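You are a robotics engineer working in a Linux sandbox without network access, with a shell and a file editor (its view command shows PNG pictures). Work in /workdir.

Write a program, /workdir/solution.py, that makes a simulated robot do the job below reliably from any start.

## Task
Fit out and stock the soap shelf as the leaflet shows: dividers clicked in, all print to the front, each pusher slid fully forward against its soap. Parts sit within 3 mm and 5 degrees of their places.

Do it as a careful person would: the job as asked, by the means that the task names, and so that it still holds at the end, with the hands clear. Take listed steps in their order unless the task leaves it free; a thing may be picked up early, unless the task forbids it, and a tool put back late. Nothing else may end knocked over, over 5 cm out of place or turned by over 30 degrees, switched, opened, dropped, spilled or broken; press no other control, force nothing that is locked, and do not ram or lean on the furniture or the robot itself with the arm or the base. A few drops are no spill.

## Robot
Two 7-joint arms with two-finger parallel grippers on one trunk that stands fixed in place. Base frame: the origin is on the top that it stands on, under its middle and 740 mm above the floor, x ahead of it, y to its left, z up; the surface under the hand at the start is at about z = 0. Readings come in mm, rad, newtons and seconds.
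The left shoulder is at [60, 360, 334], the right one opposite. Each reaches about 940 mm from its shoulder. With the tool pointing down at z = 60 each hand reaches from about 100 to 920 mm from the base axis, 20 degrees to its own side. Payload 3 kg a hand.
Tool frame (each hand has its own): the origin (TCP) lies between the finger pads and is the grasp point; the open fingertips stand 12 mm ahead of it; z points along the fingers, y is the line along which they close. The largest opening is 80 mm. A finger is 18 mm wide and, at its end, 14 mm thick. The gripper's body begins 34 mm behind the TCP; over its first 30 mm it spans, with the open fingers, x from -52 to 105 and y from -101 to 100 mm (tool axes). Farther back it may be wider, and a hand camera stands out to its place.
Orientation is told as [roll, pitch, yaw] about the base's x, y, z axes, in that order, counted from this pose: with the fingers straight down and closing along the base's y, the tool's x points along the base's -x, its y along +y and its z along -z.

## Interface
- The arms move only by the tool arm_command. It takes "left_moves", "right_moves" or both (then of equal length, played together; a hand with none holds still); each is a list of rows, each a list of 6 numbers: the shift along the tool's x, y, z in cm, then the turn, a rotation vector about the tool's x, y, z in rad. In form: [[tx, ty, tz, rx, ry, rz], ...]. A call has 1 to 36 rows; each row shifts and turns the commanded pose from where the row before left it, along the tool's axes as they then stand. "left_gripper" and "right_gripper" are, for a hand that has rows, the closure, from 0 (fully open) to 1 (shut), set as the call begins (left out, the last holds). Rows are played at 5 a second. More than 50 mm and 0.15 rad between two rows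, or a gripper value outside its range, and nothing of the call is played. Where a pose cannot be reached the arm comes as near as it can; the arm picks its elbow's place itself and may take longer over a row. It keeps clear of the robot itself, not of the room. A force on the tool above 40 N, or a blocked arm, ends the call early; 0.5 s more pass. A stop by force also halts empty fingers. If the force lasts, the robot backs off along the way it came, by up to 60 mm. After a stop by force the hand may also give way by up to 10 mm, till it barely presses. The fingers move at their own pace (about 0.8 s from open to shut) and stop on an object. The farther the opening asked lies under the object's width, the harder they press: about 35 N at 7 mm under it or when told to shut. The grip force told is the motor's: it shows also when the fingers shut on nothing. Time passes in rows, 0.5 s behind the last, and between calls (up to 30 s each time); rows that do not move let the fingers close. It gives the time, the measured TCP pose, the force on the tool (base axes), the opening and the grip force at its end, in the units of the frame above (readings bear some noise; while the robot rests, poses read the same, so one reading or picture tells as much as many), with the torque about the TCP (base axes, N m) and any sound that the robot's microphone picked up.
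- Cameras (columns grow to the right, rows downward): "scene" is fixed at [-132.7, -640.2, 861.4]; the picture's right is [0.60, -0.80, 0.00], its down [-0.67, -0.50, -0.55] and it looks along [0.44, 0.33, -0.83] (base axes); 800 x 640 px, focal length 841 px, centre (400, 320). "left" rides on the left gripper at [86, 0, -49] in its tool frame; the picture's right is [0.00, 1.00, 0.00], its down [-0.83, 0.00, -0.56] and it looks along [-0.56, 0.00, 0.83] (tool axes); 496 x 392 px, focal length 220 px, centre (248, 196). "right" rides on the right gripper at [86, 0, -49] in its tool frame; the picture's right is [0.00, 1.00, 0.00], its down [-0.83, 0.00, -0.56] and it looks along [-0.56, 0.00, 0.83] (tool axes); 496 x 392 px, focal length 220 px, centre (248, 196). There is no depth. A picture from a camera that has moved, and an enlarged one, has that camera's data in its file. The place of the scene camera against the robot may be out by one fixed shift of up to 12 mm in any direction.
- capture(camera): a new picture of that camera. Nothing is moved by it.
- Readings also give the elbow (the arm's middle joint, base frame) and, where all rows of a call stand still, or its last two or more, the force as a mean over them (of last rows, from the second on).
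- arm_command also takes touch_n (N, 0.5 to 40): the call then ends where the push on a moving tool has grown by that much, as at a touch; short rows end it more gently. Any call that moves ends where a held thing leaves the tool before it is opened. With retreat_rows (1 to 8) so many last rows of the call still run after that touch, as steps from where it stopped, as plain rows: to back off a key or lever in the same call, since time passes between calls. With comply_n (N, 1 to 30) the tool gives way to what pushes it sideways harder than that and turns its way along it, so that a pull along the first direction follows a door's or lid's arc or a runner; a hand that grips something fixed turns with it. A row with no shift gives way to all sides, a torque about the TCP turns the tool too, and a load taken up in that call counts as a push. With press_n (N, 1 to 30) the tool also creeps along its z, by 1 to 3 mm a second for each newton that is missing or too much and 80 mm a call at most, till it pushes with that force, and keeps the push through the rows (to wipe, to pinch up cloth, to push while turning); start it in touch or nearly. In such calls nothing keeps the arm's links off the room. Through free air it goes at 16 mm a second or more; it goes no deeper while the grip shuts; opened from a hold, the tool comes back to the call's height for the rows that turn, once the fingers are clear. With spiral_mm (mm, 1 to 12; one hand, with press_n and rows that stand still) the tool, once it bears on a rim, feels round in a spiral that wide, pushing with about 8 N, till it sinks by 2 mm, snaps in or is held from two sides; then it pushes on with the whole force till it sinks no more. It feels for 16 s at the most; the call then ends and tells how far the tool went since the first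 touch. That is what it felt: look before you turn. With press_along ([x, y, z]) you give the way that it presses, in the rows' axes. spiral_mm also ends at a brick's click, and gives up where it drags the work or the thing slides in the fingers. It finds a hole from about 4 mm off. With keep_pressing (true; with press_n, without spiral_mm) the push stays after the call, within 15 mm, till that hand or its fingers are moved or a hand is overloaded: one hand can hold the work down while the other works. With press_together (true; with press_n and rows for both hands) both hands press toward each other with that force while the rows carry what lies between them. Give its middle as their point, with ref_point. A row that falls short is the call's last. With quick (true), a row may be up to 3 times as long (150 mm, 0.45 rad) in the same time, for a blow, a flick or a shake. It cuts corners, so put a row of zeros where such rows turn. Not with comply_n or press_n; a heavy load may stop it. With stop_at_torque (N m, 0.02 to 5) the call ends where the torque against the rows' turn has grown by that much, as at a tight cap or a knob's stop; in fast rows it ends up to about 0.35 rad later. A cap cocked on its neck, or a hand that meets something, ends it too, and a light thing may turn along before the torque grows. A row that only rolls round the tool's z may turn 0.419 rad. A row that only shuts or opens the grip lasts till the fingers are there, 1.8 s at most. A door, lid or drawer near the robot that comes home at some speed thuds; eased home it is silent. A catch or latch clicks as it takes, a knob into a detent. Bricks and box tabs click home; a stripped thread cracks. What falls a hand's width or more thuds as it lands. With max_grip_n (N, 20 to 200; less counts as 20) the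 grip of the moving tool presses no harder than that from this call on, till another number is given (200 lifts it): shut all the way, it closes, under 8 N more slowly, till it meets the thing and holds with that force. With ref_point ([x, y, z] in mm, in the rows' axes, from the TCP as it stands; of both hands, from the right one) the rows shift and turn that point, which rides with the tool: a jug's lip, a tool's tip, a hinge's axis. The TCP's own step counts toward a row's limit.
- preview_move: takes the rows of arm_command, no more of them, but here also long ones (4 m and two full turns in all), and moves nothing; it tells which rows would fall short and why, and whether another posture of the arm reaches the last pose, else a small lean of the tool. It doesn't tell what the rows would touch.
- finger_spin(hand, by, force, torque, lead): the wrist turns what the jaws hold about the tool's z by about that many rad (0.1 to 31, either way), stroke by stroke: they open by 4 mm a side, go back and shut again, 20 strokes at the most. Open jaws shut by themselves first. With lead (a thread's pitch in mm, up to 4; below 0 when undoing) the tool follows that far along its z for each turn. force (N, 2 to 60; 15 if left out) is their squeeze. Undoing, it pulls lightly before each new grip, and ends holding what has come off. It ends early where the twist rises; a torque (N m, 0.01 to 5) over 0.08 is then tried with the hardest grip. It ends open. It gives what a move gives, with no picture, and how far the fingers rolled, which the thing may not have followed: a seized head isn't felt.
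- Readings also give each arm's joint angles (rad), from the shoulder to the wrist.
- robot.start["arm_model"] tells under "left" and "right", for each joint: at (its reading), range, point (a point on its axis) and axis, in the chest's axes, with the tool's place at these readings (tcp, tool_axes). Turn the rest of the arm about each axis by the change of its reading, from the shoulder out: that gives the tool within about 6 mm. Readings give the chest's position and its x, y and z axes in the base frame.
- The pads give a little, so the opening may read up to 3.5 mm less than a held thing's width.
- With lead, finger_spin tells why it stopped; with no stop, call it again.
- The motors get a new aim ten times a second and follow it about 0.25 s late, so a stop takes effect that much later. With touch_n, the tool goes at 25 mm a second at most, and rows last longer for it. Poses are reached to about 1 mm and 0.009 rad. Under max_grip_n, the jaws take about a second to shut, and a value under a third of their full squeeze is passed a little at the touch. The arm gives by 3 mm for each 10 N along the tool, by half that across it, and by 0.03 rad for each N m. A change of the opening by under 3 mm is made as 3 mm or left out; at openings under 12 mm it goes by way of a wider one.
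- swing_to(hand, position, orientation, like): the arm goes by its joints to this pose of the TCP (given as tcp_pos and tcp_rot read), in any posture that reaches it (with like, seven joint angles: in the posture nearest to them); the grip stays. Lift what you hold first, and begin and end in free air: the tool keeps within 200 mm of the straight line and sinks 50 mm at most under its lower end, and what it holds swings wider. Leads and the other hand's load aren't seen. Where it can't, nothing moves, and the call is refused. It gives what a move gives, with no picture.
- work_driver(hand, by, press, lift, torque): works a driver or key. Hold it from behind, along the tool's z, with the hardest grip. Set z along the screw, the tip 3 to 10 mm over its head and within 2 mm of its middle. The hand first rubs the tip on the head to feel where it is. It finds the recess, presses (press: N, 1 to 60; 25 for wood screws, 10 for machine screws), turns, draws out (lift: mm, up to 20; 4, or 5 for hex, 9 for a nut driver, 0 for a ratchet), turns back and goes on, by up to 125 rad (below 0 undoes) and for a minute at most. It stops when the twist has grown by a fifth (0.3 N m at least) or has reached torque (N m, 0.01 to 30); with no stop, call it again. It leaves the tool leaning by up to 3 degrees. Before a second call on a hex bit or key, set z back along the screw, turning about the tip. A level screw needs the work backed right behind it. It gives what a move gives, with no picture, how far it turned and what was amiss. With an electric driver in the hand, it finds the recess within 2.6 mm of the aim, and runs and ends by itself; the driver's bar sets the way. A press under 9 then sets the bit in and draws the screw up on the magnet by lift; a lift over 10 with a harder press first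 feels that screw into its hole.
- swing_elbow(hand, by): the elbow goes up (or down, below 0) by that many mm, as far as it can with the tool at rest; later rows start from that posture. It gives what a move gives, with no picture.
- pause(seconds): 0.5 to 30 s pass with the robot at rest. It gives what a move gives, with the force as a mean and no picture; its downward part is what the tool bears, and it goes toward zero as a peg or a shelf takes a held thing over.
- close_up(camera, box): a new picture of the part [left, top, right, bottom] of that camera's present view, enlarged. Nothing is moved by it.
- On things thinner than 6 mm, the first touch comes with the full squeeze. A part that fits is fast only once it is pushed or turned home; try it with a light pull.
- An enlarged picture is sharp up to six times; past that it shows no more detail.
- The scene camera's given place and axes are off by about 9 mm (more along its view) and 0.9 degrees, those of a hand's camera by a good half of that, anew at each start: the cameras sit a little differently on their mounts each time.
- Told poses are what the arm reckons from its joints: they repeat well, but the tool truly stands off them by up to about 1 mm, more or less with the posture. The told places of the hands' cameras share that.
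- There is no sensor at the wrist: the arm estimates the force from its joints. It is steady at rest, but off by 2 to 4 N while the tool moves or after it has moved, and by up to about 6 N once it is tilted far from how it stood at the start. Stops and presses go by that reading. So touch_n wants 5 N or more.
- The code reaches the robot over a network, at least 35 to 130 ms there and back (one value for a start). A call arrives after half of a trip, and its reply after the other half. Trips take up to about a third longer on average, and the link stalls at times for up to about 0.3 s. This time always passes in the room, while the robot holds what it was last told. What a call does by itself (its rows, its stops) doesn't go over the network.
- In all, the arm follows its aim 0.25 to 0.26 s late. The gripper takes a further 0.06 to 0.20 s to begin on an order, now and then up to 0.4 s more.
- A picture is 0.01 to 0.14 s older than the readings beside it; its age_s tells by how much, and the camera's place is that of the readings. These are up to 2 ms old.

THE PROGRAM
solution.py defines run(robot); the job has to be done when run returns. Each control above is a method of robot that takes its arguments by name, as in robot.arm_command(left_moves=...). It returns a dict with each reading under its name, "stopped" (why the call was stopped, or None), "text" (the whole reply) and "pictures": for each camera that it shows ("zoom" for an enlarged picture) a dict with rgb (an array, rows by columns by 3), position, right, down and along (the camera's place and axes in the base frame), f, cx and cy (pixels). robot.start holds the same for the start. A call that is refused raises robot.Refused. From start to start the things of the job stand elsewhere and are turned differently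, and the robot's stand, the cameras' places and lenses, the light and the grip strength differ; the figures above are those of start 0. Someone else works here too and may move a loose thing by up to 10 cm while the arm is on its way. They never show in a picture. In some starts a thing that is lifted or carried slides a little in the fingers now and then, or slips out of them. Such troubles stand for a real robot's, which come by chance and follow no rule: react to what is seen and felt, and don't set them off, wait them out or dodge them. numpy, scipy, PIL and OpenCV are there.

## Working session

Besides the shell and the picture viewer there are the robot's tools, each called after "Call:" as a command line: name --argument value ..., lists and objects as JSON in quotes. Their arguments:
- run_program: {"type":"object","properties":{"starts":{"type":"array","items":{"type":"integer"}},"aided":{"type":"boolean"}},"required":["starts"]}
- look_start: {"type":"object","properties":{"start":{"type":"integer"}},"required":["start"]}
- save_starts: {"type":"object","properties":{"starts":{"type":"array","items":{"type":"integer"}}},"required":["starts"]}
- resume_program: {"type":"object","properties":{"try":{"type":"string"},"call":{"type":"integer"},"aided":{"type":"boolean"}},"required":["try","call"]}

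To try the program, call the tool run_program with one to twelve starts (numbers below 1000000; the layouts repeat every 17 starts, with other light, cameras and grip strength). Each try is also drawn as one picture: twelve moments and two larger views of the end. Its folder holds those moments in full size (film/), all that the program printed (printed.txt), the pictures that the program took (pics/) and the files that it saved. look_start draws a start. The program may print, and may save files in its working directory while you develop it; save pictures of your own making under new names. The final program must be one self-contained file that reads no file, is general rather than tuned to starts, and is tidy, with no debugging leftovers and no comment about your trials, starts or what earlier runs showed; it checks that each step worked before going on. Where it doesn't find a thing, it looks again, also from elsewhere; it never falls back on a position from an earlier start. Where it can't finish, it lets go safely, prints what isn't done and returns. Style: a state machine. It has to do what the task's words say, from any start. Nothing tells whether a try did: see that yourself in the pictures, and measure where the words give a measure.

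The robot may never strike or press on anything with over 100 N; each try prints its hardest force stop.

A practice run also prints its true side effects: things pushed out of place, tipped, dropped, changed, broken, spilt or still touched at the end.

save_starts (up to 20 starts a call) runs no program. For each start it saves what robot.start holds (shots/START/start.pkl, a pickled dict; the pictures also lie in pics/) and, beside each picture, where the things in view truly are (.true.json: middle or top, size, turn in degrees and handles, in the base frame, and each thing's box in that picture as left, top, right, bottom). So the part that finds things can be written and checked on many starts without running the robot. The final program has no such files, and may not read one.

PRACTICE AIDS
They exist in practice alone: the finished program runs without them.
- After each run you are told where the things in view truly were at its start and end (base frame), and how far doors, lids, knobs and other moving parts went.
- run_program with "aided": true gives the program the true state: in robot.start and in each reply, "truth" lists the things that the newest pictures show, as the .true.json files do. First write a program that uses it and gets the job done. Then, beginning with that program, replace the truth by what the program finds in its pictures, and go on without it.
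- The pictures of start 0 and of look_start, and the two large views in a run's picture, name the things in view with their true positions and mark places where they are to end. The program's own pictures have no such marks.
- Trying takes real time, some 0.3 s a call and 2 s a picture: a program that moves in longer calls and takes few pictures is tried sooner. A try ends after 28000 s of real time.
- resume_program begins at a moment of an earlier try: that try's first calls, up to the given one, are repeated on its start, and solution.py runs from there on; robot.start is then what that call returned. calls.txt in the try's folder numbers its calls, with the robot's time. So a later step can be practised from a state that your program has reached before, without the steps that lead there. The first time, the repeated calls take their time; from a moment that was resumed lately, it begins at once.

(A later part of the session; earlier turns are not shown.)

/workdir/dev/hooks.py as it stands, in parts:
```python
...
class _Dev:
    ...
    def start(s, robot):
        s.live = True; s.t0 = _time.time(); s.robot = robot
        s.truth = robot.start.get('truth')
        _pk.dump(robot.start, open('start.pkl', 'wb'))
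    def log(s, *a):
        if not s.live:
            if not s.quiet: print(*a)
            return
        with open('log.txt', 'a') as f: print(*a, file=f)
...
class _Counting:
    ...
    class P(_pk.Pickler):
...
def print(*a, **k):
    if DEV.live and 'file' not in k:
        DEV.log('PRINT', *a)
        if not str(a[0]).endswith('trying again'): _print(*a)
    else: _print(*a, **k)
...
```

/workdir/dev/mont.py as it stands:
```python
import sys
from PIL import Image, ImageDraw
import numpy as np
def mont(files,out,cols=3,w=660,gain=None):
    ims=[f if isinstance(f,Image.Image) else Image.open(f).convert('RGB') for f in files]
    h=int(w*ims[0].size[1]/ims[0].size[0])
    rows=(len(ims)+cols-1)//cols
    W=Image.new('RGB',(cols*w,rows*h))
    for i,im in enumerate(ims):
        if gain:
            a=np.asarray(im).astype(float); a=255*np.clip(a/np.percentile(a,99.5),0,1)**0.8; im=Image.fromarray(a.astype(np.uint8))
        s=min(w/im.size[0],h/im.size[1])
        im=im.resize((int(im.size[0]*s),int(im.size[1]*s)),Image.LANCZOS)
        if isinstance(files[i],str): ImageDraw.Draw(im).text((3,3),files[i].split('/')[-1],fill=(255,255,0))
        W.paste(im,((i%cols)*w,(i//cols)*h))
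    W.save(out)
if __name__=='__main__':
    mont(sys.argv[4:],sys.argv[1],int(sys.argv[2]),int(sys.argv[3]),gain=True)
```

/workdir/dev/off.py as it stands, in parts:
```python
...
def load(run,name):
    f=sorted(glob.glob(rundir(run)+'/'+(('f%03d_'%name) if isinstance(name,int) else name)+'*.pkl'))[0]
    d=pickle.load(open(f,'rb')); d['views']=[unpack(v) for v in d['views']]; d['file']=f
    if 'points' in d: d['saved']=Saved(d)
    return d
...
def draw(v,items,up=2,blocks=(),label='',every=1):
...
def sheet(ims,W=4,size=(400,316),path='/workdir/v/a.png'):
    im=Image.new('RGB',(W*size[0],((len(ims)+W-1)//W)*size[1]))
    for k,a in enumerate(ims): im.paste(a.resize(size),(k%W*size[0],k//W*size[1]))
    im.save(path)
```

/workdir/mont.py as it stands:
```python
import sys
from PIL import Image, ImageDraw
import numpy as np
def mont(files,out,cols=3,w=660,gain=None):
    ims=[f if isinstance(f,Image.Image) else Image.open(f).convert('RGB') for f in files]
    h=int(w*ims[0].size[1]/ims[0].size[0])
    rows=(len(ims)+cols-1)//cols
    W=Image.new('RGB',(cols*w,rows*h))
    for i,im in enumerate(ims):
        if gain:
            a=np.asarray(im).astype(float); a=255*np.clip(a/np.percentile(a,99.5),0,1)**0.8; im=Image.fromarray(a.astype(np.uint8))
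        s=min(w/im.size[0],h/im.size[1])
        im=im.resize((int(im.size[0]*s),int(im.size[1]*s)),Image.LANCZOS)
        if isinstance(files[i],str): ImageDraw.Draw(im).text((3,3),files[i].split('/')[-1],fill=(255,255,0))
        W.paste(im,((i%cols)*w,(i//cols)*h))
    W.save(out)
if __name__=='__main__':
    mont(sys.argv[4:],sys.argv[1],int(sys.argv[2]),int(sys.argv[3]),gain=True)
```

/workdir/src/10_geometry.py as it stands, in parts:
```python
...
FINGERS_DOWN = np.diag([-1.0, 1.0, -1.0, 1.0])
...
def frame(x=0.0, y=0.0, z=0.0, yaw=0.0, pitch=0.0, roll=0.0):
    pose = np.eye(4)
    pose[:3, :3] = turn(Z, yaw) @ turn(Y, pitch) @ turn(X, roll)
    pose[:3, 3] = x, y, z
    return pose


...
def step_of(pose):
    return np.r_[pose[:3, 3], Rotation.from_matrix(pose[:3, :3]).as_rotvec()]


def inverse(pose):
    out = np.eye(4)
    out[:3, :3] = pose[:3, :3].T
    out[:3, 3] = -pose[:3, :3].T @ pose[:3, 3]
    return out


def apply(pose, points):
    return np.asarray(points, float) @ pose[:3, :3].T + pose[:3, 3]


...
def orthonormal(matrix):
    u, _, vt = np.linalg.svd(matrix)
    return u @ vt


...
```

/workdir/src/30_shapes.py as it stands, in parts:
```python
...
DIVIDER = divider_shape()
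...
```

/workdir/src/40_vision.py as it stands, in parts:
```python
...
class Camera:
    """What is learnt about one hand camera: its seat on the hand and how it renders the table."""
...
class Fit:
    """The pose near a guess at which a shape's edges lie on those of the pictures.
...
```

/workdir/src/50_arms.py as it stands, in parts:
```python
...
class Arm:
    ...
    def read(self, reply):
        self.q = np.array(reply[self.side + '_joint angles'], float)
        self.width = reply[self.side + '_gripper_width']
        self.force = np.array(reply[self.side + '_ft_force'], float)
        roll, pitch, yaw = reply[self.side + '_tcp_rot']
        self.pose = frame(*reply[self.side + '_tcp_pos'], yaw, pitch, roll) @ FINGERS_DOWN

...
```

```bash
cd /workdir/dev; cat > t114.py <<'E'
from off import *
for d in sorted(glob.glob('/workdir/runs/05[24]_*')):
    s=pickle.load(open(d+'/start.pkl','rb')); o=[]
    for side in ('left','right'):
        r,p,y=s[side+'_tcp_rot']; T=frame(*s[side+'_tcp_pos'],y,p,r)@FINGERS_DOWN; P=s['pictures'][side]
        C=np.eye(4); C[:3,:3]=orthonormal(np.column_stack([P['right'],P['down'],P['along']])); C[:3,3]=P['position']
        e=step_of(inverse(Camera(P).drawn)@inverse(T)@C); o.append('%s %s'%(e[:3].round(1),(e[3:]*1e3).round(1)))
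    print(d[-3:],*o)
E
python3 t114.py
```

```text
300 [-0.4  0.6  0.8] [ 2.5 -0.4 -2.9] [-0.5  0.1 -0.8] [ 1.3 -0.5 -1. ]
301 [ 0.8 -0.4 -0. ] [ 0.  -0.9 -1.1] [ 0.   0.8 -0.3] [ 0.5 -0.3 -1.2]
302 [-0.  -0.5  5.6] [ 2.   0.9 -0.6] [ 0.4  0.3 -0.4] [ 0.2  2.  -0.5]
303 [0.2 0.7 1.1] [-0.1 -0.4  0.6] [-0.7  0.4 -0.8] [-0.5 -1.5  0.2]
304 [0.5 0.8 0.7] [ 1.2  0.2 -1.7] [-0.6  0.6 -0.5] [ 1.2  0.1 -2.2]
305 [-0.5 -0.5  0.4] [ 0.7  0.7 -0.4] [ 0.6  0.1 -0.9] [ 0.7  0.1 -1.4]
306 [ 0.7 -0.7 -0.3] [ 1.  -0.5  0.4] [ 0.5  0.9 -0.3] [-0.  -0.5  0.5]
307 [-0.5  0.5  0.6] [-0.5  1.5  0.7] [-0.2 -0.  -0.5] [-1.7  1.   0.6]
308 [0.1 0.6 1. ] [-0.7 -0.3  0.4] [-0.4  0.2 -0.9] [ 0.3 -0.4 -0. ]
309 [ 0.4 -1.1 -0.2] [-0.8 -0.6  1. ] [ 0.5  0.4 -0.3] [-1.  -0.6  0.8]
310 [-0.9  0.4  0.4] [1.1 1.8 0.2] [-0.3 -0.1 -0.6] [1.2 1.6 1.1]
312 [0.1 0.7 0.7] [-0.5 -0.2 -0.6] [-0.3  0.4 -0.7] [-1.3  0.2 -0.2]
311 [-0.4  0.8  0.7] [0.1 0.1 0.2] [-0.2 -0.1 -0.7] [-1.4  1.   0.4]
313 [0.8 0.6 0.9] [ 0.6 -0.5 -0.6] [-0.9  0.7  0.7] [ 0.6 -0.1 -1.5]
314 [ 0.4 -0.6 -0.3] [-0.1  1.   1. ] [ 0.   0.6 -0. ] [-1.   0.5  1.1]
315 [-0.5 -3.1  0.4] [ 0.5  0.6 -0.2] [-0.5 -0.1 -0.3] [ 0.6  0.9 -0. ]
316 [-1.4 -0.2  0.3] [-0.6 -1.5 -1.3] [ 0.1 -0.2 -1. ] [-1.6 -2.  -1.4]
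323 [-0.1  0.4  0.6] [-1.3 -1.1  0.9] [-0.7  0.1 -0.7] [-0.8  0.   0.4]
325 [-0.1  0.7  1. ] [-1.2  0.2 -0.6] [-0.5  0.3 -0.8] [-1.1  0.8 -0.9]
327 [-0.9 -0.5  0. ] [ 1.1 -0.7 -0.1] [ 0.4  0.1 -1.1] [ 1.8 -0.8 -0.5]
329 [ 0.3 -0.9 -0.4] [ 1.8 -2.6  1.9] [ 0.5  0.9 -0.4] [ 1.3 -2.3  2.2]
335 [-0.7 -0.1  0.3] [-0.  -1.8 -0.9] [-0.   0.1 -0.7] [ 0.3 -0.2 -0.5]
344 [-0.4 -0.9 -0.1] [ 0.1 -0.4  1. ] [ 0.6  0.1 -0.4] [-0.1  1.4  1. ]
346 [0.5 0.8 0.6] [0.9 0.7 0.7] [-0.5  0.2 -0.1] [ 0.7 -0.3  1.4]
```

```bash
cd /workdir/runs/054_start325; n=$(grep -a -n 'plan ocean soap' log.txt | head -1 | cut -d: -f1); sed -n "$n,+48p" log.txt | cut -c1-170 | grep -av '^    swing'; grep -a 'TRUE' log.txt | cut -c1-80 | awk '{k=$2$3; if (k!=p) print; p=k}' | head -30
```

```text
  plan ocean soap [405. 345.] first ocean soap cost 1.0 [('left', 'Z/X o24 l0 a0', 0, 125), ('left', 'Z/X o24 l0 a0', 0, 109)]
== approach  call 839 t=1310 real=943
   fit 123 resting ocean soap sup 1.00 n 187 d [ 0.97  1.54 -0.24] [ 24.    0.1 -12.5]
== grasp  call 847 t=1323 real=948
    glide l [404.5 346.4 114. ] err [ 0.1 -0.4  0.1] [-2. -6.  2.] F [ 2.  2. -0.] w 47.5  
   fit 124 resting ocean soap sup 1.00 n 187 d [-0.46 -2.89  0.28] [21.3  0.1 -2.8]
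    glide l [406.  343.9 105. ] err [0.8 0.2 0.2] [ 4.  1. -4.] F [1. 2. 0.] w 47.5  
    glide l [406.  343.9  76. ] err [ 0.3  0.2 -0.9] [-3.  7.  5.] F [2. 0. 1.] w 47.5 {'touch_n': 7} 
   closed 31.9 [1.6 0.6 0.6] [-0.08  0.26  0.9   0.01  0.   -0.01]
    glide l [406.5 344.1 105.1] err [-0.5 -0.4  0.6] [ 1. -2. -0.] F [ 2. -0. -0.] w 31.9  
    glide l [406.5 344.2 200.1] err [-0.3 -0.1  0. ] [ 3. -3. -5.] F [ 2.  2. -1.] w 31.9  
== hold  call 854 t=1335 real=954
   TRUE ocean soap d [-0.9  0.6 -0. ] tilt 1 believed 0.2 
   fit 125 held ocean soap sup 0.96 n 187 d [ 0.7  -1.48  0.72] [16.   4.1 -9.7]
== carry  call 855 t=1335 real=955
== insert  call 860 t=1342 real=960
   fit 126 shelf sup 0.87 n 475 d [ 2.23 -1.33 -0.69] [ -0.8   1.3 -20.8]
   TRUE ocean soap d [-0.5  3.6 -1.1] tilt 1 believed 0.1 OFF
   fit 127 held ocean soap sup 0.82 n 172 d [ 0.35 -0.44 -0.76] [6.9 3.8 4.6]
   fit 128 wide ocean soap sup 0.98 n 172 d [0.09 0.19 0.06] [ 0.9  2.6 -1.8]
   SLID
    glide l [ 292.  -218.3  147.7] err [-0.3  0.4 -0.2] [ 2.  0. -5.] F [ 1.  1. -2.] w 31.9 {'touch_n': 9} 
   fit 129 shelf sup 0.93 n 559 d [ 1.16 -1.67  0.17] [ -1.   -1.  -14.2]
   TRUE ocean soap d [-0.4  4.1 -1.2] tilt 1 believed 0.1 OFF
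   fit 130 held ocean soap sup 0.96 n 172 d [0.   0.36 0.31] [1.8 0.3 1.1]
    glide l [ 291.3 -219.1  143.5] err [ 0.5 -0.3  0.3] [2. 3. 4.] F [ 1.  1. -1.] w 31.9 {'touch_n': 10} 
    glide l [ 291.3 -219.1  141.5] err [ 0.1 -0.4 -0.1] [-5. -4. -5.] F [ 2. -0.  0.] w 31.9 {'touch_n': 10} 
    glide l [ 291.3 -219.1  140. ] err [-0.6  0.2  0.1] [2. 3. 4.] F [ 2.  1. -1.] w 31.9 {'touch_n': 10} 
    glide l [ 290.7 -218.9   84.5] err [1.1 0.2 7.4] [-0.  2. -0.] F [1. 1. 1.] w 31.9 {'touch_n': 7} stopped in row 14 (left hand): TOUCH
   touched ocean soap (0, 0) [0.1  0.6  1.42] 48.0
    glide l [ 291.8 -218.7   87.5] err [-0.3 -0.2  4.2] [ 2. -6.  0.] F [2. 1. 8.] w 31.9 {'touch_n': 10} 
   seated [0.24 0.56 1.22] 
== release  call 870 t=1355 real=969
    glide l [ 291.1 -218.8  121.7] err [ 0.4  0.7 -4.4] [ 2.  0. -0.] F [2. 2. 0.] w 38.9  
    glide l [ 291.1 -218.8  121.7] err [-0.4 -0.1 -0.1] [0. 0. 0.] F [ 2.  2. -0.] w 38.9  
    glide l [ 291.  -218.8  190.7] err [0.3 0.3 0.3] [-6.  5. -0.] F [2. 1. 0.] w 38.9  
   fit 131 review ocean soap sup 0.94 n 136 d [1.27 2.74 2.16] [22.6 -6.  -3.5]
   paint 0.97
== next_step  call 875 t=1363 real=972
== choose  call 875 t=1363 real=972
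  plan lemon soap [550.  89.] first lemon soap cost 3.0 [('left', 'Z/x o24 l12 a0', 0, 125), ('left', 'Z/x o24 l12 a0', 0, 109)]
== approach  call 875 t=1363 real=975
   fit 132 resting lemon soap sup 0.95 n 187 d [ 2.93 -0.17  0.78] [-19.7 -10.9 -18.9]
== grasp  call 882 t=1373 real=979
   TRUE divider d [-4.8  0.8 -0.8] tilt 0 believed 0.0 OFF
   TRUE front stop d [-1.2  4.1 -4.6] tilt 1 believed 0.1 OFF
   TRUE ocean soap d [-0.9  0.6 -0. ] tilt 1 believed 0.2 
   TRUE lemon soap d [ 1.1 -1.8  0.2] tilt 0 believed 0.1 
   TRUE rose soap d [ 0.8 -0.5  0.5] tilt 0 believed 0.2 
   TRUE ocean soap d [-1.5  0.9 -0.1] tilt 1 believed 0.2 
   TRUE lemon soap d [-1.   0.1 -5.9] tilt 1 believed 0.2 OFF
   TRUE rose soap d [0.3 0.2 0.4] tilt 0 believed 0.3 
   TRUE rose ticket d [-1.9 -0.2 -1.1] tilt 0 believed 0.1 
   TRUE ocean ticket d [ 0.3  0.1 -1.6] tilt 0 believed 0.2 
   TRUE lemon ticket d [-0.3  0.3 -1.4] tilt 0 believed 0.3 
   TRUE sign d [-5.2  0.3 -3.7] tilt 16 believed 15.5 OFF
```

```bash
cd /workdir/dev; sed -n 140,241p ../src/30_shapes.py; cat > t115.py <<'E'
import pickle,glob,numpy as np,sys
np.set_printoptions(precision=1,suppress=True,linewidth=200)
al=[]
for f in sorted(sum((glob.glob('/workdir/runs/%s*/end_truth.pkl'%r) for r in sys.argv[1:]),[])):
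    T=pickle.load(open(f,'rb'))
    D=np.array([t['centre'] for t in T if t['name']=='divider' and abs(t['centre'][2]-38)<2]); B=[t for t in T if 'box' in t['name'] and abs(t['centre'][2]-60)<3]
    K=[t for t in T if ('ticket' in t['name'] and abs(t['centre'][2]-29)<2) or ('stop' in t['name'] and abs(t['centre'][2]-35)<2)]
    if len(D)<3 or len(B)<6 or len(K)<6: continue
    c=np.mean([t['centre'] for t in T if 'ticket' in t['name']],0)
    # shelf line from dividers
    D=D[np.argsort(D[:,1])]; u=(D[-1]-D[0])[:2]; u/=np.linalg.norm(u)
    if abs(u[0])<0.008: u=np.array([0,1.])
    s=D[:,:2]@u; ph=np.angle(np.exp(2j*np.pi*s/66).sum())/2/np.pi*66
    off=[((np.array(t['centre'][:2])@u-ph)%66-33) for t in sorted(B,key=lambda t:(t['name'],t['centre'][0]))]
    al+=[off]
    if max(map(abs,off))>=1.9: print(f.split('/')[-2],np.array(off),[t['yaw'] for t in sorted(B,key=lambda t:(t['name'],t['centre'][0]))])
al=np.array(al); print(len(al),al.std(0),np.histogram(abs(al),[0,.5,1.5,2.5,3.5,9])[0])
E
python3 t115.py 04 05
```

```text
    return Shape([stem, bar])


SHELF = shelf_shape()
DIVIDER = divider_shape()
SIGN = sign_shape()
STOP = plate_shape(44, 46)
TICKET = plate_shape(52, 33)
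BOX = Shape([(-16, 16, -29, 29, 0, 88)], block_edges(-15.75, 15.75, -28.75, 28.75, 0.25, 87.75))
PUSHER = Shape([(0, 3.7, -19.8, 19.8, 0, 69.5), (3.7, 19, -5.8, 5.8, 0, 61.5)])
HOLDER = Shape([(-115, 115, -36, 36, 0, 16)])
RACK = Shape([(-95, -72, -70, 70, 0, 12), (72, 95, -70, 70, 0, 12), (-72, 72, -70, 70, 0, STORED_Z)])
STAND = Shape([(-30, 30, -50, 50, 0, 30)])
LEAFLET = Shape([(0, 4, -210, 210, 0, 297)], spacing=6.0)
LEAFLET_SEAT = frame(z=8, pitch=np.radians(30))
POST = Shape([(-46, 46, -46, 46, 0, 85), (-120, 78, -29, 29, 85, 105)])
BOOM = Shape([(-20, 20, -20, 20, 0, 1100)], spacing=500)
ARM_BASE = Shape([(-154, 66, -88, 88, 0, 70), (-100, 58, -58, 58, 70, 140),
                  (-56, 56, -56, 56, 140, 240)])
HAND_GUARD = np.array([(0, 78, -57, 34), (0, -78, -57, 34), (92, 0, -69, 26),     # the balls that the robot
                       (2, 0, -62, 64), (0, 58, -114, 46), (0, -58, -114, 46)])   # keeps off its own body


@functools.lru_cache(maxsize=200)
def hand_shape(width, camera=True):
    blocks = [(-21, 21, -101, 101, -58, -34), (-32, 32, -101, 101, -100, -58),
              (-52, -28, -17, 17, -86, -44)]
    if camera:
        blocks += [(75, 111, -24, 24, -88, -47.5), (30, 76, -14, 14, -88, -62)]
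    for side in (1, -1):
        blocks.append((-9, 9, *sorted(side * (width / 2 + np.array([0, 14]))), -12, 12))
        blocks.append((-12, 12, *sorted(side * (width / 2 + np.array([3, 26]))), -34, -12))
    return Shape(blocks, spacing=50.0)


def hand_balls(width):
    balls = [(0, y, -66, 32) for y in (-72, -36, 0, 36, 72)]
    balls += [(91, 0, -67, 31), (52, 0, -75, 22), (-36, 0, -66, 24)]
    for side in (1, -1):
        balls += [(0, side * (width / 2 + 7), 1, 13), (0, side * (width / 2 + 14), -22, 16),
                  (0, side * 60, -130, 30)]
    return np.array(balls, float)


class Thing:
    """Something with a shape. It sits on the table, or in a host: a holder, the shelf or a hand."""

    def __init__(self, name, shape, seat, host=None, flavour=None):
        self.name, self.shape, self.flavour = name, shape, flavour
        self.seat, self.host = seat, host
        self.flips = shape.flips()     # the turns by which its pose may still be mistaken
        self.last_seen = []            # where it was before it went missing

    @property
    def pose(self):
        return self.seat if self.host is None else self.host.pose @ self.seat

    def held(self):
        return self.host is not None and not isinstance(self.host, Thing)

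    def stands(self):
        """Whether its place is known and it is not in a hand."""
        return self.seat is not None and not self.held() and (self.host is None or self.host.stands())

    def put(self, pose, host):
        self.seat, self.host = pose if host is None else inverse(host.pose) @ pose, host

    def middle(self):
        return apply(self.pose, self.shape.middle)

    def corners(self, margin):
        """The corners of a box that is so much larger than the thing."""
        corners = self.shape.corners
        return apply(self.pose, corners + margin * np.sign(corners - self.shape.middle))


def unseen(x0, x1, y0, y1, height):
    """A part of the table that the arms keep out of, up to some height."""
    return Thing('unseen', Shape([(x0, x1, y0, y1, 0, height)], spacing=500), frame())


def blocks_of(things):
    return sum((thing.shape.placed(thing.pose) for thing in things), [])


def table_under(things, inset=0):
    """The table as a block, less a margin. The shelf stands halfway along it."""
    middle = next(thing.pose[1, 3] for thing in things if thing.shape is SHELF)
    return frame(y=middle), (inset - 60, WALL_X - inset, inset - 640, 640 - inset, -50, 0)


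def gap(shape, poses, posed_shapes):
    """The least gap between a shape, at any of these poses, and other shapes."""
    solids = Solids(sum((other.placed(pose) for other, pose in posed_shapes), []))
    edges = np.concatenate([apply(pose, other.hull) for other, pose in posed_shapes])
    own, least = Solids(shape.placed(np.eye(4))), np.inf
    for pose in poses:
        local = apply(inverse(pose), edges)
        local = local[((local > shape.low - 15) & (local < shape.high + 15)).all(1)]
        least = min(least, solids.distance(apply(pose, shape.hull)).min(),
                    own.distance(local).min(initial=np.inf))
    return least
040_start42 [-1.  0. -1. -1. -1. -2.] [-90.0, -90.0, -90.0, -90.0, -90.0, -90.0]
041_start54 [ 0. -2. -1.  0. -1. -1.] [-90.0, -90.0, -90.0, -90.0, -90.0, -90.0]
043_start100 [-1. -1. -1.  0.  0. -2.] [-90.0, -90.0, -90.0, -90.0, -90.0, -90.0]
043_start104 [-1.  1.  2.  1.  1. -1.] [-90.0, -90.0, -90.0, -90.0, -90.0, -90.0]
043_start105 [-1. -2.  1.  0. -1.  0.] [-90.0, -90.0, -90.0, -90.0, -90.0, -90.0]
048_start111 [0. 0. 1. 0. 0. 2.] [-90.0, -90.0, -90.0, -90.0, -90.0, -90.0]
049_start43 [-1.  1.  2.  0.  1.  1.] [-90.0, -90.0, -90.0, -90.0, -90.0, -90.0]
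051_start206 [ 0. -2.  1.  1. -0. -1.] [-90.0, -90.0, -90.0, -90.0, -90.0, -90.0]
052_start307 [ 2. -1.  1.  2.  0.  0.] [-90.0, -90.0, -90.0, -90.0, -90.0, -90.0]
052_start309 [ 1.  0.  2.  1. -0. -1.] [-90.0, -90.0, -90.0, -90.0, -90.0, -90.0]
053_start310 [0. 1. 2. 1. 0. 0.] [-90.0, -90.0, -90.0, -90.0, -90.0, -90.0]
054_start314 [-1.  0.  1.  2.  1.  0.] [-90.0, -90.0, -90.0, -90.0, -90.0, -90.0]
054_start315 [ 0.  1.  1. -1. -3.  0.] [-90.0, -90.0, -90.0, -90.0, -90.0, -90.0]
054_start325 [-1.3 -0.3  2.7  1.7 -0.3 -0.2] [-88.0, -88.0, -88.0, -88.0, -88.0, -88.0]
054_start346 [ 0.  0. -2.  0.  0. -1.] [-90.0, -90.0, -90.0, -90.0, -90.0, -90.0]
65 [0.8 0.8 1.  0.8 0.7 0.8] [185 188  15   2   0]
```

```bash
cd /workdir/runs/054_start325; grep -a -n '^==\|TROUBLE\|TRUE\|touched\|complied\|seated\|SLID' log.txt | sed -n 5,110p | cut -c1-110 | grep -av '== next_step\|== choose'
```

```text
62:== approach  call 86 t=117 real=158
65:== grasp  call 94 t=151 real=167
73:== hold  call 101 t=163 real=173
74:   TRUE divider d [-4.8  0.8 -0.8] tilt 0 believed 0.0 OFF
76:== carry  call 102 t=163 real=173
77:== insert  call 106 t=169 real=177
79:   TRUE divider d [-4.2  0.6 -0.8] tilt 0 believed 0.2 OFF
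83:   TRUE divider d [-3.2  1.6  0. ] tilt 0 believed 0.4 OFF
89:   touched divider (0, 0) [ 0.42 -0.25 11.84] 15.0
91:   complied [0.93 0.57 5.06]
93:   seated [ 1.54  0.73 -0.14] heard: snap | stopped in row 13 (left ha
94:== release  call 117 t=186 real=187
100:== approach  call 120 t=192 real=190
102:== grasp  call 128 t=205 real=195
110:== hold  call 135 t=216 real=200
111:   TRUE divider d [ -0.3  -0.1 -23. ] tilt 0 believed 0.5 OFF
113:== carry  call 136 t=216 real=201
114:== insert  call 140 t=222 real=204
116:   TRUE divider d [ -0.7   0.7 -23.3] tilt 0 believed 0.2 OFF
120:   TRUE divider d [ -1.1   0.7 -23.5] tilt 0 believed 0.2 OFF
127:   touched divider (0, 0) [ 1.24  1.02 24.14] 15.0
129:   complied [ 0.27  0.64 23.12]
131:   TRUE divider d [ -2.3   0.5 -23.5] tilt 3 believed 0.2 OFF
137:   touched divider (0, 1.6) [-1.94  1.27 24.25] 15.0
139:   complied [-2.84 -0.46 23.03]
141:   TRUE divider d [ -1.6   1.1 -22.8] tilt 2 believed 0.2 OFF
147:   touched divider (0, -1.6) [-2.45  0.05 24.02] 15.0
149:   complied [-3.15  0.37 22.92]
151:   TRUE divider d [ -2.1   1.1 -22.5] tilt 3 believed 0.4 OFF
157:   touched divider (1.1, 0) [-1.66  0.58 23.94] 15.0
159:   complied [-1.16  0.6  22.74]
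161:   TRUE divider d [ -2.7   0.2 -21.9] tilt 3 believed 0.2 OFF
168:   touched divider (-1.1, 0) [-2.86  0.77 23.64] 15.0
170:   complied [-3.55  0.58 22.62]
172:   TRUE divider d [ -2.5   0.5 -22.3] tilt 2 believed 0.2 OFF
179:   touched divider (2.2, 0) [-5.4   0.08 25.98] 15.0
181:   complied [-6.2  -0.64 23.66]
183:   TRUE divider d [ -1.8   0.8 -22.7] tilt 1 believed 0.1 OFF
189:   touched divider (-2.2, 0) [-4.24  0.18 23.66] 15.0
191:   complied [-5.44  0.16 23.43]
193:   TRUE divider d [ -0.6   0.6 -22.6] tilt 2 believed 0.1 OFF
199:   touched divider (0, 3.4) [-4.11  2.19 23.74] 15.0
201:   complied [-4.48  0.88 22.58]
203:   TRUE divider d [ -2.5   0.4 -22.2] tilt 2 believed 0.7 OFF
210:   touched divider (0, -3.4) [-4.45 -1.6  23.26] 15.0
212:   complied [-4.94 -2.02 23.44]
214:   TRUE divider d [ -1.4   1.4 -22. ] tilt 2 believed 0.2 OFF
220:   touched divider (3.4, 0) [-0.96 -0.82 23.14] 15.0
222:   complied [-2.12 -0.4  21.94]
224:   TRUE divider d [ -3.    0.7 -21.9] tilt 3 believed 0.1 OFF
231:   touched divider (-3.4, 0) [-2.74  0.28 23.03] 15.0
233:   complied [-3.41 -0.98 21.79]
235:   TRUE divider d [ -3.8   0.6 -21.3] tilt 3 believed 0.3 OFF
237:TROUBLE the divider did not go in
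239:== recover  call 222 t=332 real=275
249:== hold  call 247 t=373 real=298
250:   TRUE divider d [ -3.2  -1.3 -21.3] tilt 21 believed 23.9 OFF
253:   SLID
254:== carry  call 248 t=373 real=299
256:== insert  call 257 t=389 real=307
258:   TRUE divider d [  0.    1.7 -12.1] tilt 5 believed 0.3 OFF
261:TROUBLE the divider does not sit in the hand as it did
263:== recover  call 264 t=398 real=312
270:== hold  call 286 t=434 real=333
271:   TRUE divider d [  1.3  -2.1 -11.6] tilt 21 believed 15.2 OFF
273:== carry  call 287 t=434 real=334
275:TROUBLE the divider has slipped out of the right hand
277:== recover  call 296 t=450 real=342
279:== search  call 297 t=454 real=342
285:   TRUE divider d [-0.7 -0.1  2. ] tilt 98 believed 98.3 
296:   TRUE divider d [-1.4 -0.1  1.5] tilt 98 believed 98.6 
301:== approach  call 329 t=505 real=415
303:== grasp  call 336 t=534 real=424
311:== hold  call 343 t=547 real=430
312:   TRUE divider d [-2.3 -0.8  0.9] tilt 98 believed 98.3 OFF
315:== hand_over  call 344 t=547 real=432
327:== hold  call 364 t=583 real=454
328:   TRUE divider d [-1.7  1.4 -1.6] tilt 32 believed 32.2 OFF
330:== carry  call 365 t=583 real=455
331:== insert  call 368 t=587 real=459
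333:   TRUE divider d [  -3.1   66.7 -112.8] tilt 0 believed 0.1 OFF
336:   SLID
339:   TRUE divider d [ -3.8  66.5 -24.7] tilt 0 believed 0.3 OFF
345:   touched divider (0, 0) [-0.57  0.3  14.11] 15.0
347:   complied [0.05 1.74 7.13]
349:   seated [-0.22  2.27  2.22] heard: snap | stopped in row 12 (left ha
350:== release  call 386 t=616 real=478
356:== approach  call 389 t=622 real=481
359:== grasp  call 395 t=630 real=485
367:== hold  call 402 t=642 real=491
368:   TRUE divider d [-4.5  0.9 -0.6] tilt 0 believed 0.1 OFF
370:== carry  call 403 t=642 real=492
371:== insert  call 406 t=646 real=494
373:   TRUE divider d [-3.1  0.2 -0.6] tilt 0 believed 0.2 OFF
377:   TRUE divider d [-2.9  1.3 -0.5] tilt 0 believed 0.3 OFF
383:   touched divider (0, 0) [ 0.55 -0.68  1.57] 15.0
385:   seated [ 0.55 -0.58  0.07] heard: snap | stopped in row 11 (left ha
386:== release  call 416 t=661 real=505
```

```bash
cd /workdir/runs/054_start325; sed -n '102,130p;249,275p' log.txt | cut -c1-170; cd ../../dev; cat > t116.py <<'E'
from off import *
ims=[]
for n in (3,10,12):
    d=load('054_start325',n); v=d['views'][0]
    ims.append(draw(v,[(DIVIDER,d['guess'])],2,label=str(n),every=2))
    f=Fit(d['views'],DIVIDER,d['guess'],(26.7,.7,26.7,.015,.565,.015),d['blocks'],d['pivot']); print(n,f.support,f.change)
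    f=Fit(d['views'],DIVIDER,d['guess']@frame(z=-23),(3,.7,3,.015,.03,.015),d['blocks'],d['pivot']); print(n,f.support,f.change)
    ims.append(draw(v,[(DIVIDER,f.pose)],2,label=str(n),every=2))
sheet([ims[0],ims[2],ims[3]],3,(640,505))
E
python3 t116.py
```

```text
== grasp  call 128 t=205 real=195
    glide r [ 309.8 -417.8   81. ] err [-0.7 -0.2  0.2] [-5.  0. -5.] F [ 2. -1.  2.] w 17.0  
   fit 009 resting divider sup 0.98 n 299 d [-2.87 -0.15  1.62] [ 3.  -8.2 -4.9]
    glide r [ 306.9 -417.8   73.6] err [-0.2  0.6  0.2] [-4.  2. -2.] F [ 3. -2.  2.] w 17.0  
    glide r [ 306.9 -417.8   47.6] err [ 0.1 -0.4 -0.4] [ 8. -0.  6.] F [2. 0. 2.] w 17.0 {'touch_n': 7} 
   closed 2.4 [1.7 0.2 1.9] [ 0.39  0.43  0.35  0.01 -0.   -0.01]
    glide r [ 307.1 -418.4   77.1] err [-0.2  0.3  0.2] [0. 0. 0.] F [ 2. -2.  1.] w 1.6  
    glide r [ 307.1 -418.5  168.1] err [-0.7 -0.1  0.4] [-0. -0. -2.] F [ 0. -0. -1.] w 1.6  
== hold  call 135 t=216 real=200
   TRUE divider d [ -0.3  -0.1 -23. ] tilt 0 believed 0.5 OFF
   fit 010 held divider sup 0.78 n 231 d [-0.93 -0.14 -0.37] [  5.6 -14.7   8.4]
== carry  call 136 t=216 real=201
== insert  call 140 t=222 real=204
   fit 011 shelf sup 0.94 n 553 d [ 0.63  0.42 -0.8 ] [ 1.  -2.  15.5]
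   TRUE divider d [ -0.7   0.7 -23.3] tilt 0 believed 0.2 OFF
   fit 012 held divider sup 0.81 n 232 d [-0.14 -0.   -0.28] [  4.8 -14.    7.2]
    glide r [ 355.9 -117.5   77.6] err [ 0.2 -0.3  0.4] [ 1. -0. -6.] F [1. 0. 2.] w 1.6 {'touch_n': 9} 
   fit 013 shelf sup 0.86 n 578 d [ 0.02 -0.4   0.23] [ 1.  -1.8  9.7]
   TRUE divider d [ -1.1   0.7 -23.5] tilt 0 believed 0.2 OFF
   fit 014 held divider sup 0.65 n 232 d [1.33 0.31 0.18] [-4.1 12.1  1.9]
   fit 015 wide divider sup 0.71 n 232 d [-27.01  -0.1   16.94] [  -0.4 -247.9   -3.9]
    glide r [ 355.6 -118.2   73.7] err [1.1 0.7 4.2] [ 1. -0.  4.] F [1. 0. 2.] w 1.6 {'touch_n': 10} stopped in row 3 (right hand): TOUCH
    glide r [ 355.6 -118.2   71.7] err [1.2 0.7 6.2] [ 1. -0.  4.] F [2. 1. 3.] w 1.6 {'touch_n': 10} stopped in row 3 (right hand): TOUCH
    glide r [ 355.6 -118.2   70.2] err [1.2 0.7 7.6] [ 1. -0.  4.] F [1. 1. 3.] w 1.6 {'touch_n': 10} stopped in row 3 (right hand): TOUCH
    glide r [ 356.8 -117.5   47.7] err [ 0.   0.3 30.1] [0. 0. 0.] F [2. 2. 3.] w 1.6 {'touch_n': 7} stopped in row 3 (right hand): TOUCH
   touched divider (0, 0) [ 1.24  1.02 24.14] 15.0
    glide r [ 356.8 -117.2   70.8] err [-1.1 -0.5  6. ] [ 2. -3. -8.] F [4. 3. 2.] w 1.6 {'touch_n': 20, 'comply_n': 1} heard: snap
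   complied [ 0.27  0.64 23.12]
    glide r [ 355.7 -117.7   84.8] err [-0.3  0.1  0.2] [-0.  5. -0.] F [1. 1. 0.] w 1.6  heard: pop
== hold  call 247 t=373 real=298
   TRUE divider d [ -3.2  -1.3 -21.3] tilt 21 believed 23.9 OFF
   fit 033 held divider sup 0.53 n 232 d [ 1.64  0.31 -1.65] [-5.5  9.7  4.6]
   fit 034 wide divider sup 0.81 n 232 d [  0.14  -0.37 -10.33] [ 12.3 149.8  10.8]
   SLID
== carry  call 248 t=373 real=299
    swing r [ 308. -552.  264.] [-1.38 -0.41  0.48  2.61  0.53  1.43 -0.67] dq 0.07  
== insert  call 257 t=389 real=307
   fit 035 shelf sup 0.97 n 691 d [-1.21 -0.88 -1.  ] [ 0.1 -4.7 24.7]
   TRUE divider d [  0.    1.7 -12.1] tilt 5 believed 0.3 OFF
   fit 036 held divider sup 0.45 n 418 d [ 0.64 -0.07 -0.41] [  5.3  -4.4 -12.9]
   fit 037 wide divider sup 0.73 n 418 d [ -1.91   0.57 -16.56] [  -3.2 -154.2  -11.9]
TROUBLE the divider does not sit in the hand as it did
PRINT the divider does not sit in the hand as it did; trying again
== recover  call 264 t=398 real=312
    swing l [576. 327. 382.] [-0.01 -0.05  0.08  1.98 -0.02  1.33 -1.43] dq 0.09  
    swing l [280. -91. 211.] [ 0.58  0.04  0.57  2.38 -0.28  0.71 -0.59] dq 0.09  
    swing l [416. -55. 246.] [ 0.8   0.11 -0.    2.17  0.34  0.9  -1.82] dq 0.14  
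   fit 038 shelf sup 0.72 n 3553 d [ 0.63 -0.18 -1.82] [ 0.  -0.  -8.3]
   fit 039 review divider sup 0.94 n 918 d [-4.84 -1.28 -2.02] [-25.6  -4.1 -37.4]
   paint 0.78
== hold  call 286 t=434 real=333
   TRUE divider d [  1.3  -2.1 -11.6] tilt 21 believed 15.2 OFF
   fit 040 held divider sup 0.83 n 230 d [-0.16 -0.27 -0.13] [ 1.8 -1.5  3.6]
== carry  call 287 t=434 real=334
    swing r [ 306. -551.  263.] [-1.34 -0.4   0.44  2.62  0.51  1.42 -0.65] dq 0.06  
TROUBLE the divider has slipped out of the right hand
3 0.6454527799259595 [ 5.89  0.57  4.97  0.01  0.07 -0.02]
3 0.5649614930922252 [-0.39  0.74  0.05 -0.    0.   -0.  ]
10 0.4054402475183706 [-27.1    0.16  -4.88  -0.     0.01  -0.  ]
10 0.924786466544563 [-1.05  0.37  0.91 -0.01  0.    0.01]
12 0.47977395251713767 [-25.24   0.13  -3.75  -0.01  -0.03   0.  ]
12 0.9587155720479175 [-0.81  0.39  1.38 -0.01  0.    0.  ]
```

View /workdir/v/a.png

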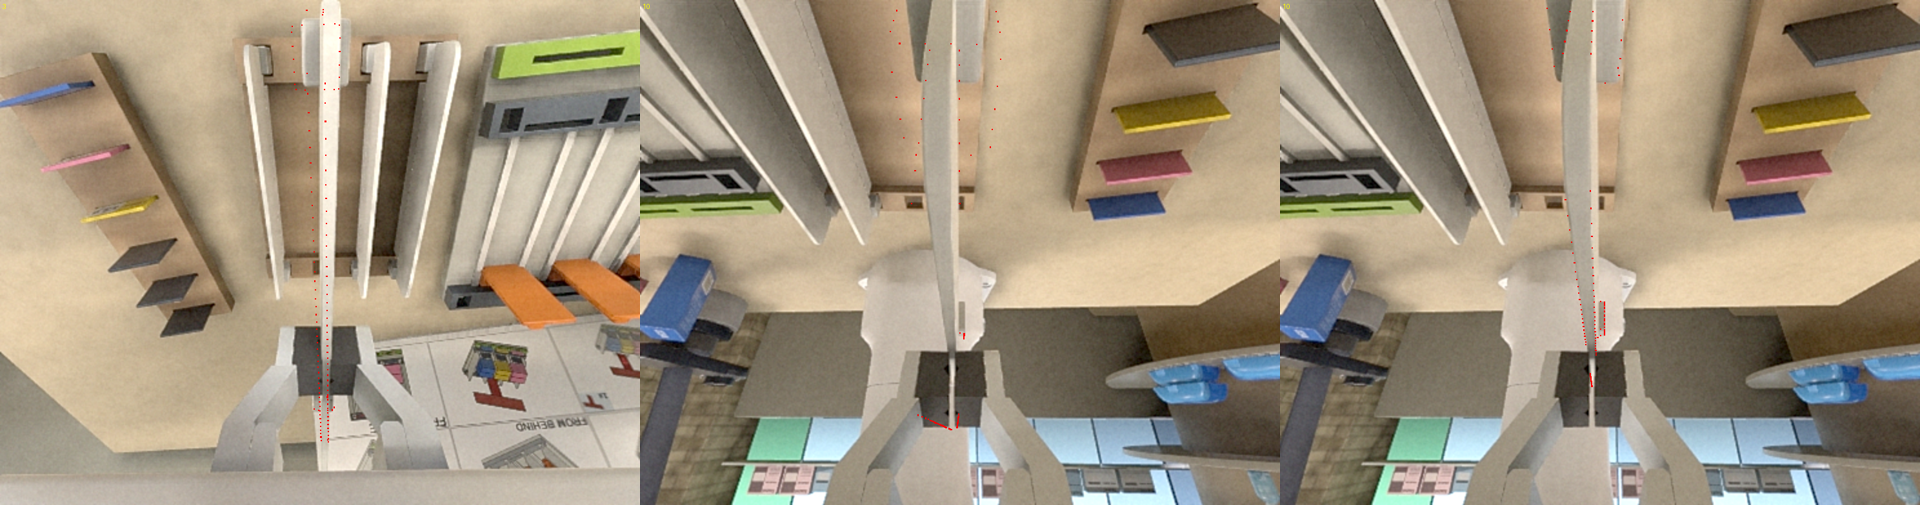

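```bash
cd /workdir/dev; cat > t117.py <<'E'
from off import *
import re
out=[]
runs=sorted(sum((glob.glob('/workdir/runs/%s*'%r) for r in sys.argv[2:]),[]))
k=int(sys.argv[1])
for run in runs[k::2]:
    L=open(run+'/log.txt',errors='ignore').read().split('\n')
    for a,b in zip(L,L[1:]):
        m=re.match(r'\s+fit (\d+) held (divider) sup (\S+)',b); t=re.match(r'\s+TRUE .* d \[(.*)\] tilt (\d+) believed (\S+)',a)
        if not(m and t): continue
        d=np.array(t[1].split(),float)
        if np.linalg.norm(d)>45: continue
        try: D=load(run.split('/')[-1],int(m[1]))
        except Exception: continue
        sp=np.array(D['spread']); closing=(2.2-sp[:3])/1.5
        tool=D['views'][0].tool if np.linalg.norm(D['views'][0].tool[:3,3]-apply(D['guess'],D['pivot']))<3 else None
        if tool is None: continue
        def fit(shift,tilt,sunk=0):
            return Fit(D['views'],DIVIDER,tool@frame(z=sunk)@inverse(tool)@D['guess'],np.r_[0.7+shift*(1-closing),0.015+tilt*closing],D['blocks'],D['pivot'])
        fs=[fit(1.5,0),fit(12,.3)]
        if max(f.support for f in fs)<0.93 or abs(d[2])>3: fs+=[fit(5,.15,s) for s in (8,16,24)]
        res=[(f.support,(apply(f.pose,DIVIDER.middle)-apply(D['guess'],DIVIDER.middle))@D['guess'][:3,:3],f.change[4]) for f in fs]
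        out.append((run.split('/')[-1],int(m[1]),len(D['views']),d,int(t[2]),float(t[3]),res))
pickle.dump(out,open('/tmp/t117_%d.pkl'%k,'wb'))
E
export OMP_NUM_THREADS=1 OPENBLAS_NUM_THREADS=1; time (python3 t117.py 0 049 051 052 054 & python3 t117.py 1 049 051 052 054; wait)
cat > t118.py <<'E'
import pickle,numpy as np
np.set_printoptions(precision=1,suppress=True,linewidth=200)
R=pickle.load(open('/tmp/t117_0.pkl','rb'))+pickle.load(open('/tmp/t117_1.pkl','rb'))
ok=[r for r in R if abs(r[3][2])<2.5 and abs(r[4]-r[5])<2.5]
print(len(R),len(ok),'still pct',np.percentile([r[6][0][0] for r in ok],[1,5,10,25,50])*100)
gain=sorted((max(f[0] for f in r[6][1:] if abs(f[1][2]-r[3][2])>4 or abs(f[2])>0.06)-r[6][0][0],r[0],r[1],round(r[6][0][0],2)) for r in ok if any(abs(f[1][2]-r[3][2])>4 or abs(f[2])>0.06 for f in r[6][1:]))
print([(round(float(g[0]),2),g[1][-3:],g[2],float(g[3])) for g in gain[-12:]])
for r in R:
    if not any(r is o for o in ok): print(r[0],r[1],r[2],r[3],r[4],r[5],'|',' '.join('%.2f(%.0f,%.0f,%.0f)'%(f[0],f[1][0],f[1][2],np.degrees(f[2])) for f in r[6]))
E
python3 t118.py | cut -c1-170 | head -70
```

```text
450 412 still pct [67.  76.3 80.4 85.7 90. ]
[(0.09, 't43', 17, 0.75), (0.1, 't38', 5, 0.87), (0.1, '316', 20, 0.73), (0.1, '316', 23, 0.71), (0.1, 't41', 12, 0.83), (0.11, '214', 13, 0.76), (0.12, '327', 3, 0.83), 
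049_start40 3 1 [-0.6  0.1 -7.3] 1 0.1 | 0.84(1,-1,0) 0.93(-0,-10,0) 0.92(-0,-10,0) 0.70(1,-15,4) 0.79(-1,-17,-0)
049_start40 6 1 [-1.1  0.5 -7.4] 0 0.2 | 0.71(-0,-2,-0) 0.79(-0,-8,1) 0.79(-0,-8,1) 0.89(-1,-11,2) 0.74(-1,-19,0)
049_start40 9 1 [-0.5  0.1 -7.4] 0 0.5 | 0.71(-1,-2,0) 0.88(-1,-9,2) 0.88(-1,-9,2) 0.88(-1,-11,2) 0.79(-1,-18,0)
054_start311 12 1 [-0.7 -0.8 -5.6] 0 0.1 | 0.90(0,-1,-0) 0.90(0,-3,0) 0.92(0,-6,2) 0.81(1,-11,5) 0.61(1,-20,7)
054_start311 14 1 [-0.3  0.2 -5. ] 0 0.1 | 0.89(0,-2,-0) 0.92(1,-6,3) 0.93(0,-5,2) 0.76(1,-12,7) 0.79(1,-14,7)
054_start325 10 1 [ -0.3  -0.1 -23. ] 0 0.5 | 0.78(-1,-0,-1) 0.66(-1,-7,7) 0.75(0,-14,4) 0.77(-2,-20,2) 0.72(-6,-22,-1)
054_start325 12 1 [ -0.7   0.7 -23.3] 0 0.2 | 0.81(0,-0,-1) 0.72(1,-9,6) 0.75(1,-12,4) 0.90(-1,-21,0) 0.74(-5,-22,0)
054_start325 14 1 [ -1.1   0.7 -23.5] 0 0.2 | 0.65(1,0,1) 0.67(-8,12,-11) 0.81(0,-11,6) 0.79(-1,-20,1) 0.68(-14,-22,-2)
054_start325 16 1 [ -2.3   0.5 -23.5] 3 0.2 | 0.73(1,0,0) 0.64(-10,10,-9) 0.66(0,-12,5) 0.91(-1,-20,2) 0.63(-12,-18,-1)
054_start325 17 1 [ -1.6   1.1 -22.8] 2 0.2 | 0.73(1,-0,1) 0.68(-8,9,-13) 0.83(1,-12,5) 0.67(-11,-18,3) 0.71(-12,-21,2)
054_start325 18 1 [ -2.1   1.1 -22.5] 3 0.4 | 0.66(0,0,1) 0.35(-2,8,-15) 0.70(-1,-10,8) 0.94(-2,-20,3) 0.70(-15,-21,0)
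054_start325 19 1 [ -2.7   0.2 -21.9] 3 0.2 | 0.60(1,-0,0) 0.47(-2,8,-15) 0.73(0,-12,5) 0.91(-2,-20,3) 0.50(-13,-18,-1)
054_start325 21 1 [ -2.5   0.5 -22.3] 2 0.2 | 0.68(2,0,-0) 0.56(-9,8,-13) 0.73(-1,-12,6) 0.91(-2,-20,2) 0.25(-7,-23,5)
054_start325 23 1 [ -1.8   0.8 -22.7] 1 0.1 | 0.76(1,1,-0) 0.70(-9,10,-11) 0.84(-0,-12,4) 0.61(-12,-19,1) 0.57(-7,-25,5)
054_start325 24 1 [ -0.6   0.6 -22.6] 2 0.1 | 0.67(2,0,0) 0.57(-9,11,-12) 0.73(-1,-11,4) 0.88(-1,-20,-2) 0.67(-13,-22,-3)
054_start325 25 1 [ -2.5   0.4 -22.2] 2 0.7 | 0.61(1,1,1) 0.53(-1,-5,10) 0.71(-1,-10,4) 0.70(-1,-15,4) 0.62(-13,-18,-1)
054_start325 27 1 [ -1.4   1.4 -22. ] 2 0.2 | 0.62(1,0,1) 0.58(-7,10,-12) 0.76(2,-10,-4) 0.62(-5,-18,-9) 0.58(-9,-18,-8)
054_start325 28 1 [ -3.    0.7 -21.9] 3 0.1 | 0.67(0,-0,0) 0.82(-2,-9,8) 0.82(-3,-12,5) 0.84(-4,-20,2) 0.53(-15,-17,1)
054_start325 30 1 [ -3.8   0.6 -21.3] 3 0.3 | 0.72(0,0,0) 0.75(-2,-8,8) 0.75(-2,-13,6) 0.77(-3,-15,4) 0.59(-7,-22,4)
054_start325 33 1 [ -3.2  -1.3 -21.3] 21 23.9 | 0.53(1,-2,1) 0.81(-2,-9,9) 0.84(-3,-12,7) 0.86(-4,-19,3) 0.89(-4,-20,3)
054_start325 36 2 [  0.    1.7 -12.1] 5 0.3 | 0.45(1,-0,-0) 0.65(-6,-14,-12) 0.69(2,-12,-7) 0.75(3,-19,-7) 0.57(-8,-20,-7)
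054_start325 40 1 [  1.3  -2.1 -11.6] 21 15.2 | 0.83(-0,-0,-0) 0.79(0,-7,-8) 0.80(0,-7,-7) 0.80(-0,-10,-6) 0.58(-6,-22,-0)
054_start329 12 1 [-1.2  0.7 -6.7] 0 0.1 | 0.76(-0,-1,-0) 0.92(-0,-5,1) 0.92(-1,-6,-0) 0.86(-3,-8,-2) 0.79(-4,-18,2)
054_start329 15 1 [-2.   0.1 -7.2] 0 0.1 | 0.84(-0,-1,-0) 0.88(-0,-8,3) 0.87(-1,-8,1) 0.90(-2,-11,1) 0.78(-5,-18,-0)
054_start344 19 1 [-1.5 -0.8 -6. ] 1 0.1 | 0.86(1,-1,-0) 0.99(1,-4,1) 1.00(0,-5,-0) 0.82(-3,-13,-1) 0.79(-5,-18,-3)
054_start344 22 1 [-2.1 -0.6 -6.4] 1 0.1 | 0.83(0,-1,-0) 0.98(-1,-5,-1) 0.98(-1,-6,-1) 0.90(-2,-9,-1) 0.89(-4,-16,-1)
049_start57 32 1 [-0.7  0.9 -3.4] 68 69.8 | 1.00(-1,-2,1) 0.85(-2,-1,2) 0.84(-2,-1,2) 0.97(-1,-2,1) 0.26(-9,-19,2)
049_start57 34 1 [-0.6  0.8 -3.9] 1 0.2 | 1.00(-1,-2,1) 0.95(-1,-2,2) 0.95(-1,-2,2) 0.83(-1,-6,-2) 0.22(-10,-20,-0)
049_start57 36 1 [-1.   0.7 -4.4] 1 0.3 | 0.90(-1,-3,1) 0.94(-1,-3,1) 0.93(-1,-3,1) 0.89(-1,-6,-2) 0.25(-8,-22,0)
051_start201 5 1 [ 1.1  0.4 -3.7] 2 0.1 | 0.96(-0,-1,0) 0.71(-10,-2,1) 0.93(-1,-3,1) 0.78(0,-7,-3) 0.57(-5,-24,5)
051_start201 7 1 [ 0.7 -0.3 -3.5] 2 0.3 | 0.94(-0,-1,0) 0.98(2,-3,0) 0.99(2,-4,-2) 0.97(1,-7,-3) 0.70(-2,-25,4)
051_start207 12 1 [ 0.8  0.6 -3. ] 0 0.2 | 0.91(0,0,0) 0.88(0,-2,2) 0.80(0,-5,3) 0.72(1,-11,5) 0.61(0,-22,0)
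052_start303 46 1 [ 1.7 -1.5 -2.8] 0 0.4 | 0.97(1,-0,-1) 0.94(1,0,-1)
054_start323 32 1 [-0.9 -1.4  0.7] 65 73.5 | 0.70(0,1,0) 0.67(0,1,1) 0.28(-0,0,0) 0.27(-3,0,-0) 0.27(-6,-0,-0)
054_start346 6 1 [-2.   0.3 -8. ] 1 0.1 | 0.83(-0,-2,-0) 0.96(-1,-9,4) 0.92(-1,-9,4) 0.88(-1,-10,4) 0.71(-0,-19,4)
054_start346 9 1 [-1.7 -0.4 -7.2] 1 0.2 | 0.82(-1,-2,-0) 0.87(-1,-3,-1) 0.74(-1,-9,4) 0.83(-1,-12,5) 0.70(-0,-18,4)
054_start346 15 1 [-1.1  0.1 -5.7] 0 0.2 | 0.74(0,-1,-0) 0.82(-0,-4,-0) 0.88(-1,-5,-2) 0.74(-2,-11,-1) 0.65(-7,-21,-4)
054_start346 18 1 [-1.3 -0.1 -5.3] 0 0.2 | 0.75(-0,-1,-0) 0.80(-0,-6,1) 0.85(-1,-5,-1) 0.81(-1,-11,2) 0.55(-7,-20,-3)
real	0m42.803s
user	1m10.638s
sys	0m5.978s
```

```bash
cd /workdir/dev; cat > t116.py <<'E'
from off import *
ims=[]
d=load('054_start325',37)
for v in d['views']:
    ims.append(draw(v,[(DIVIDER,d['pose'])],2,every=1))
    print(v.tool[:3,3])
sheet(ims,2,(900,711))
E
python3 t116.py
```

```text
[ 347.7 -118.8  176.4]
[242.2  67.2 378.5]
```

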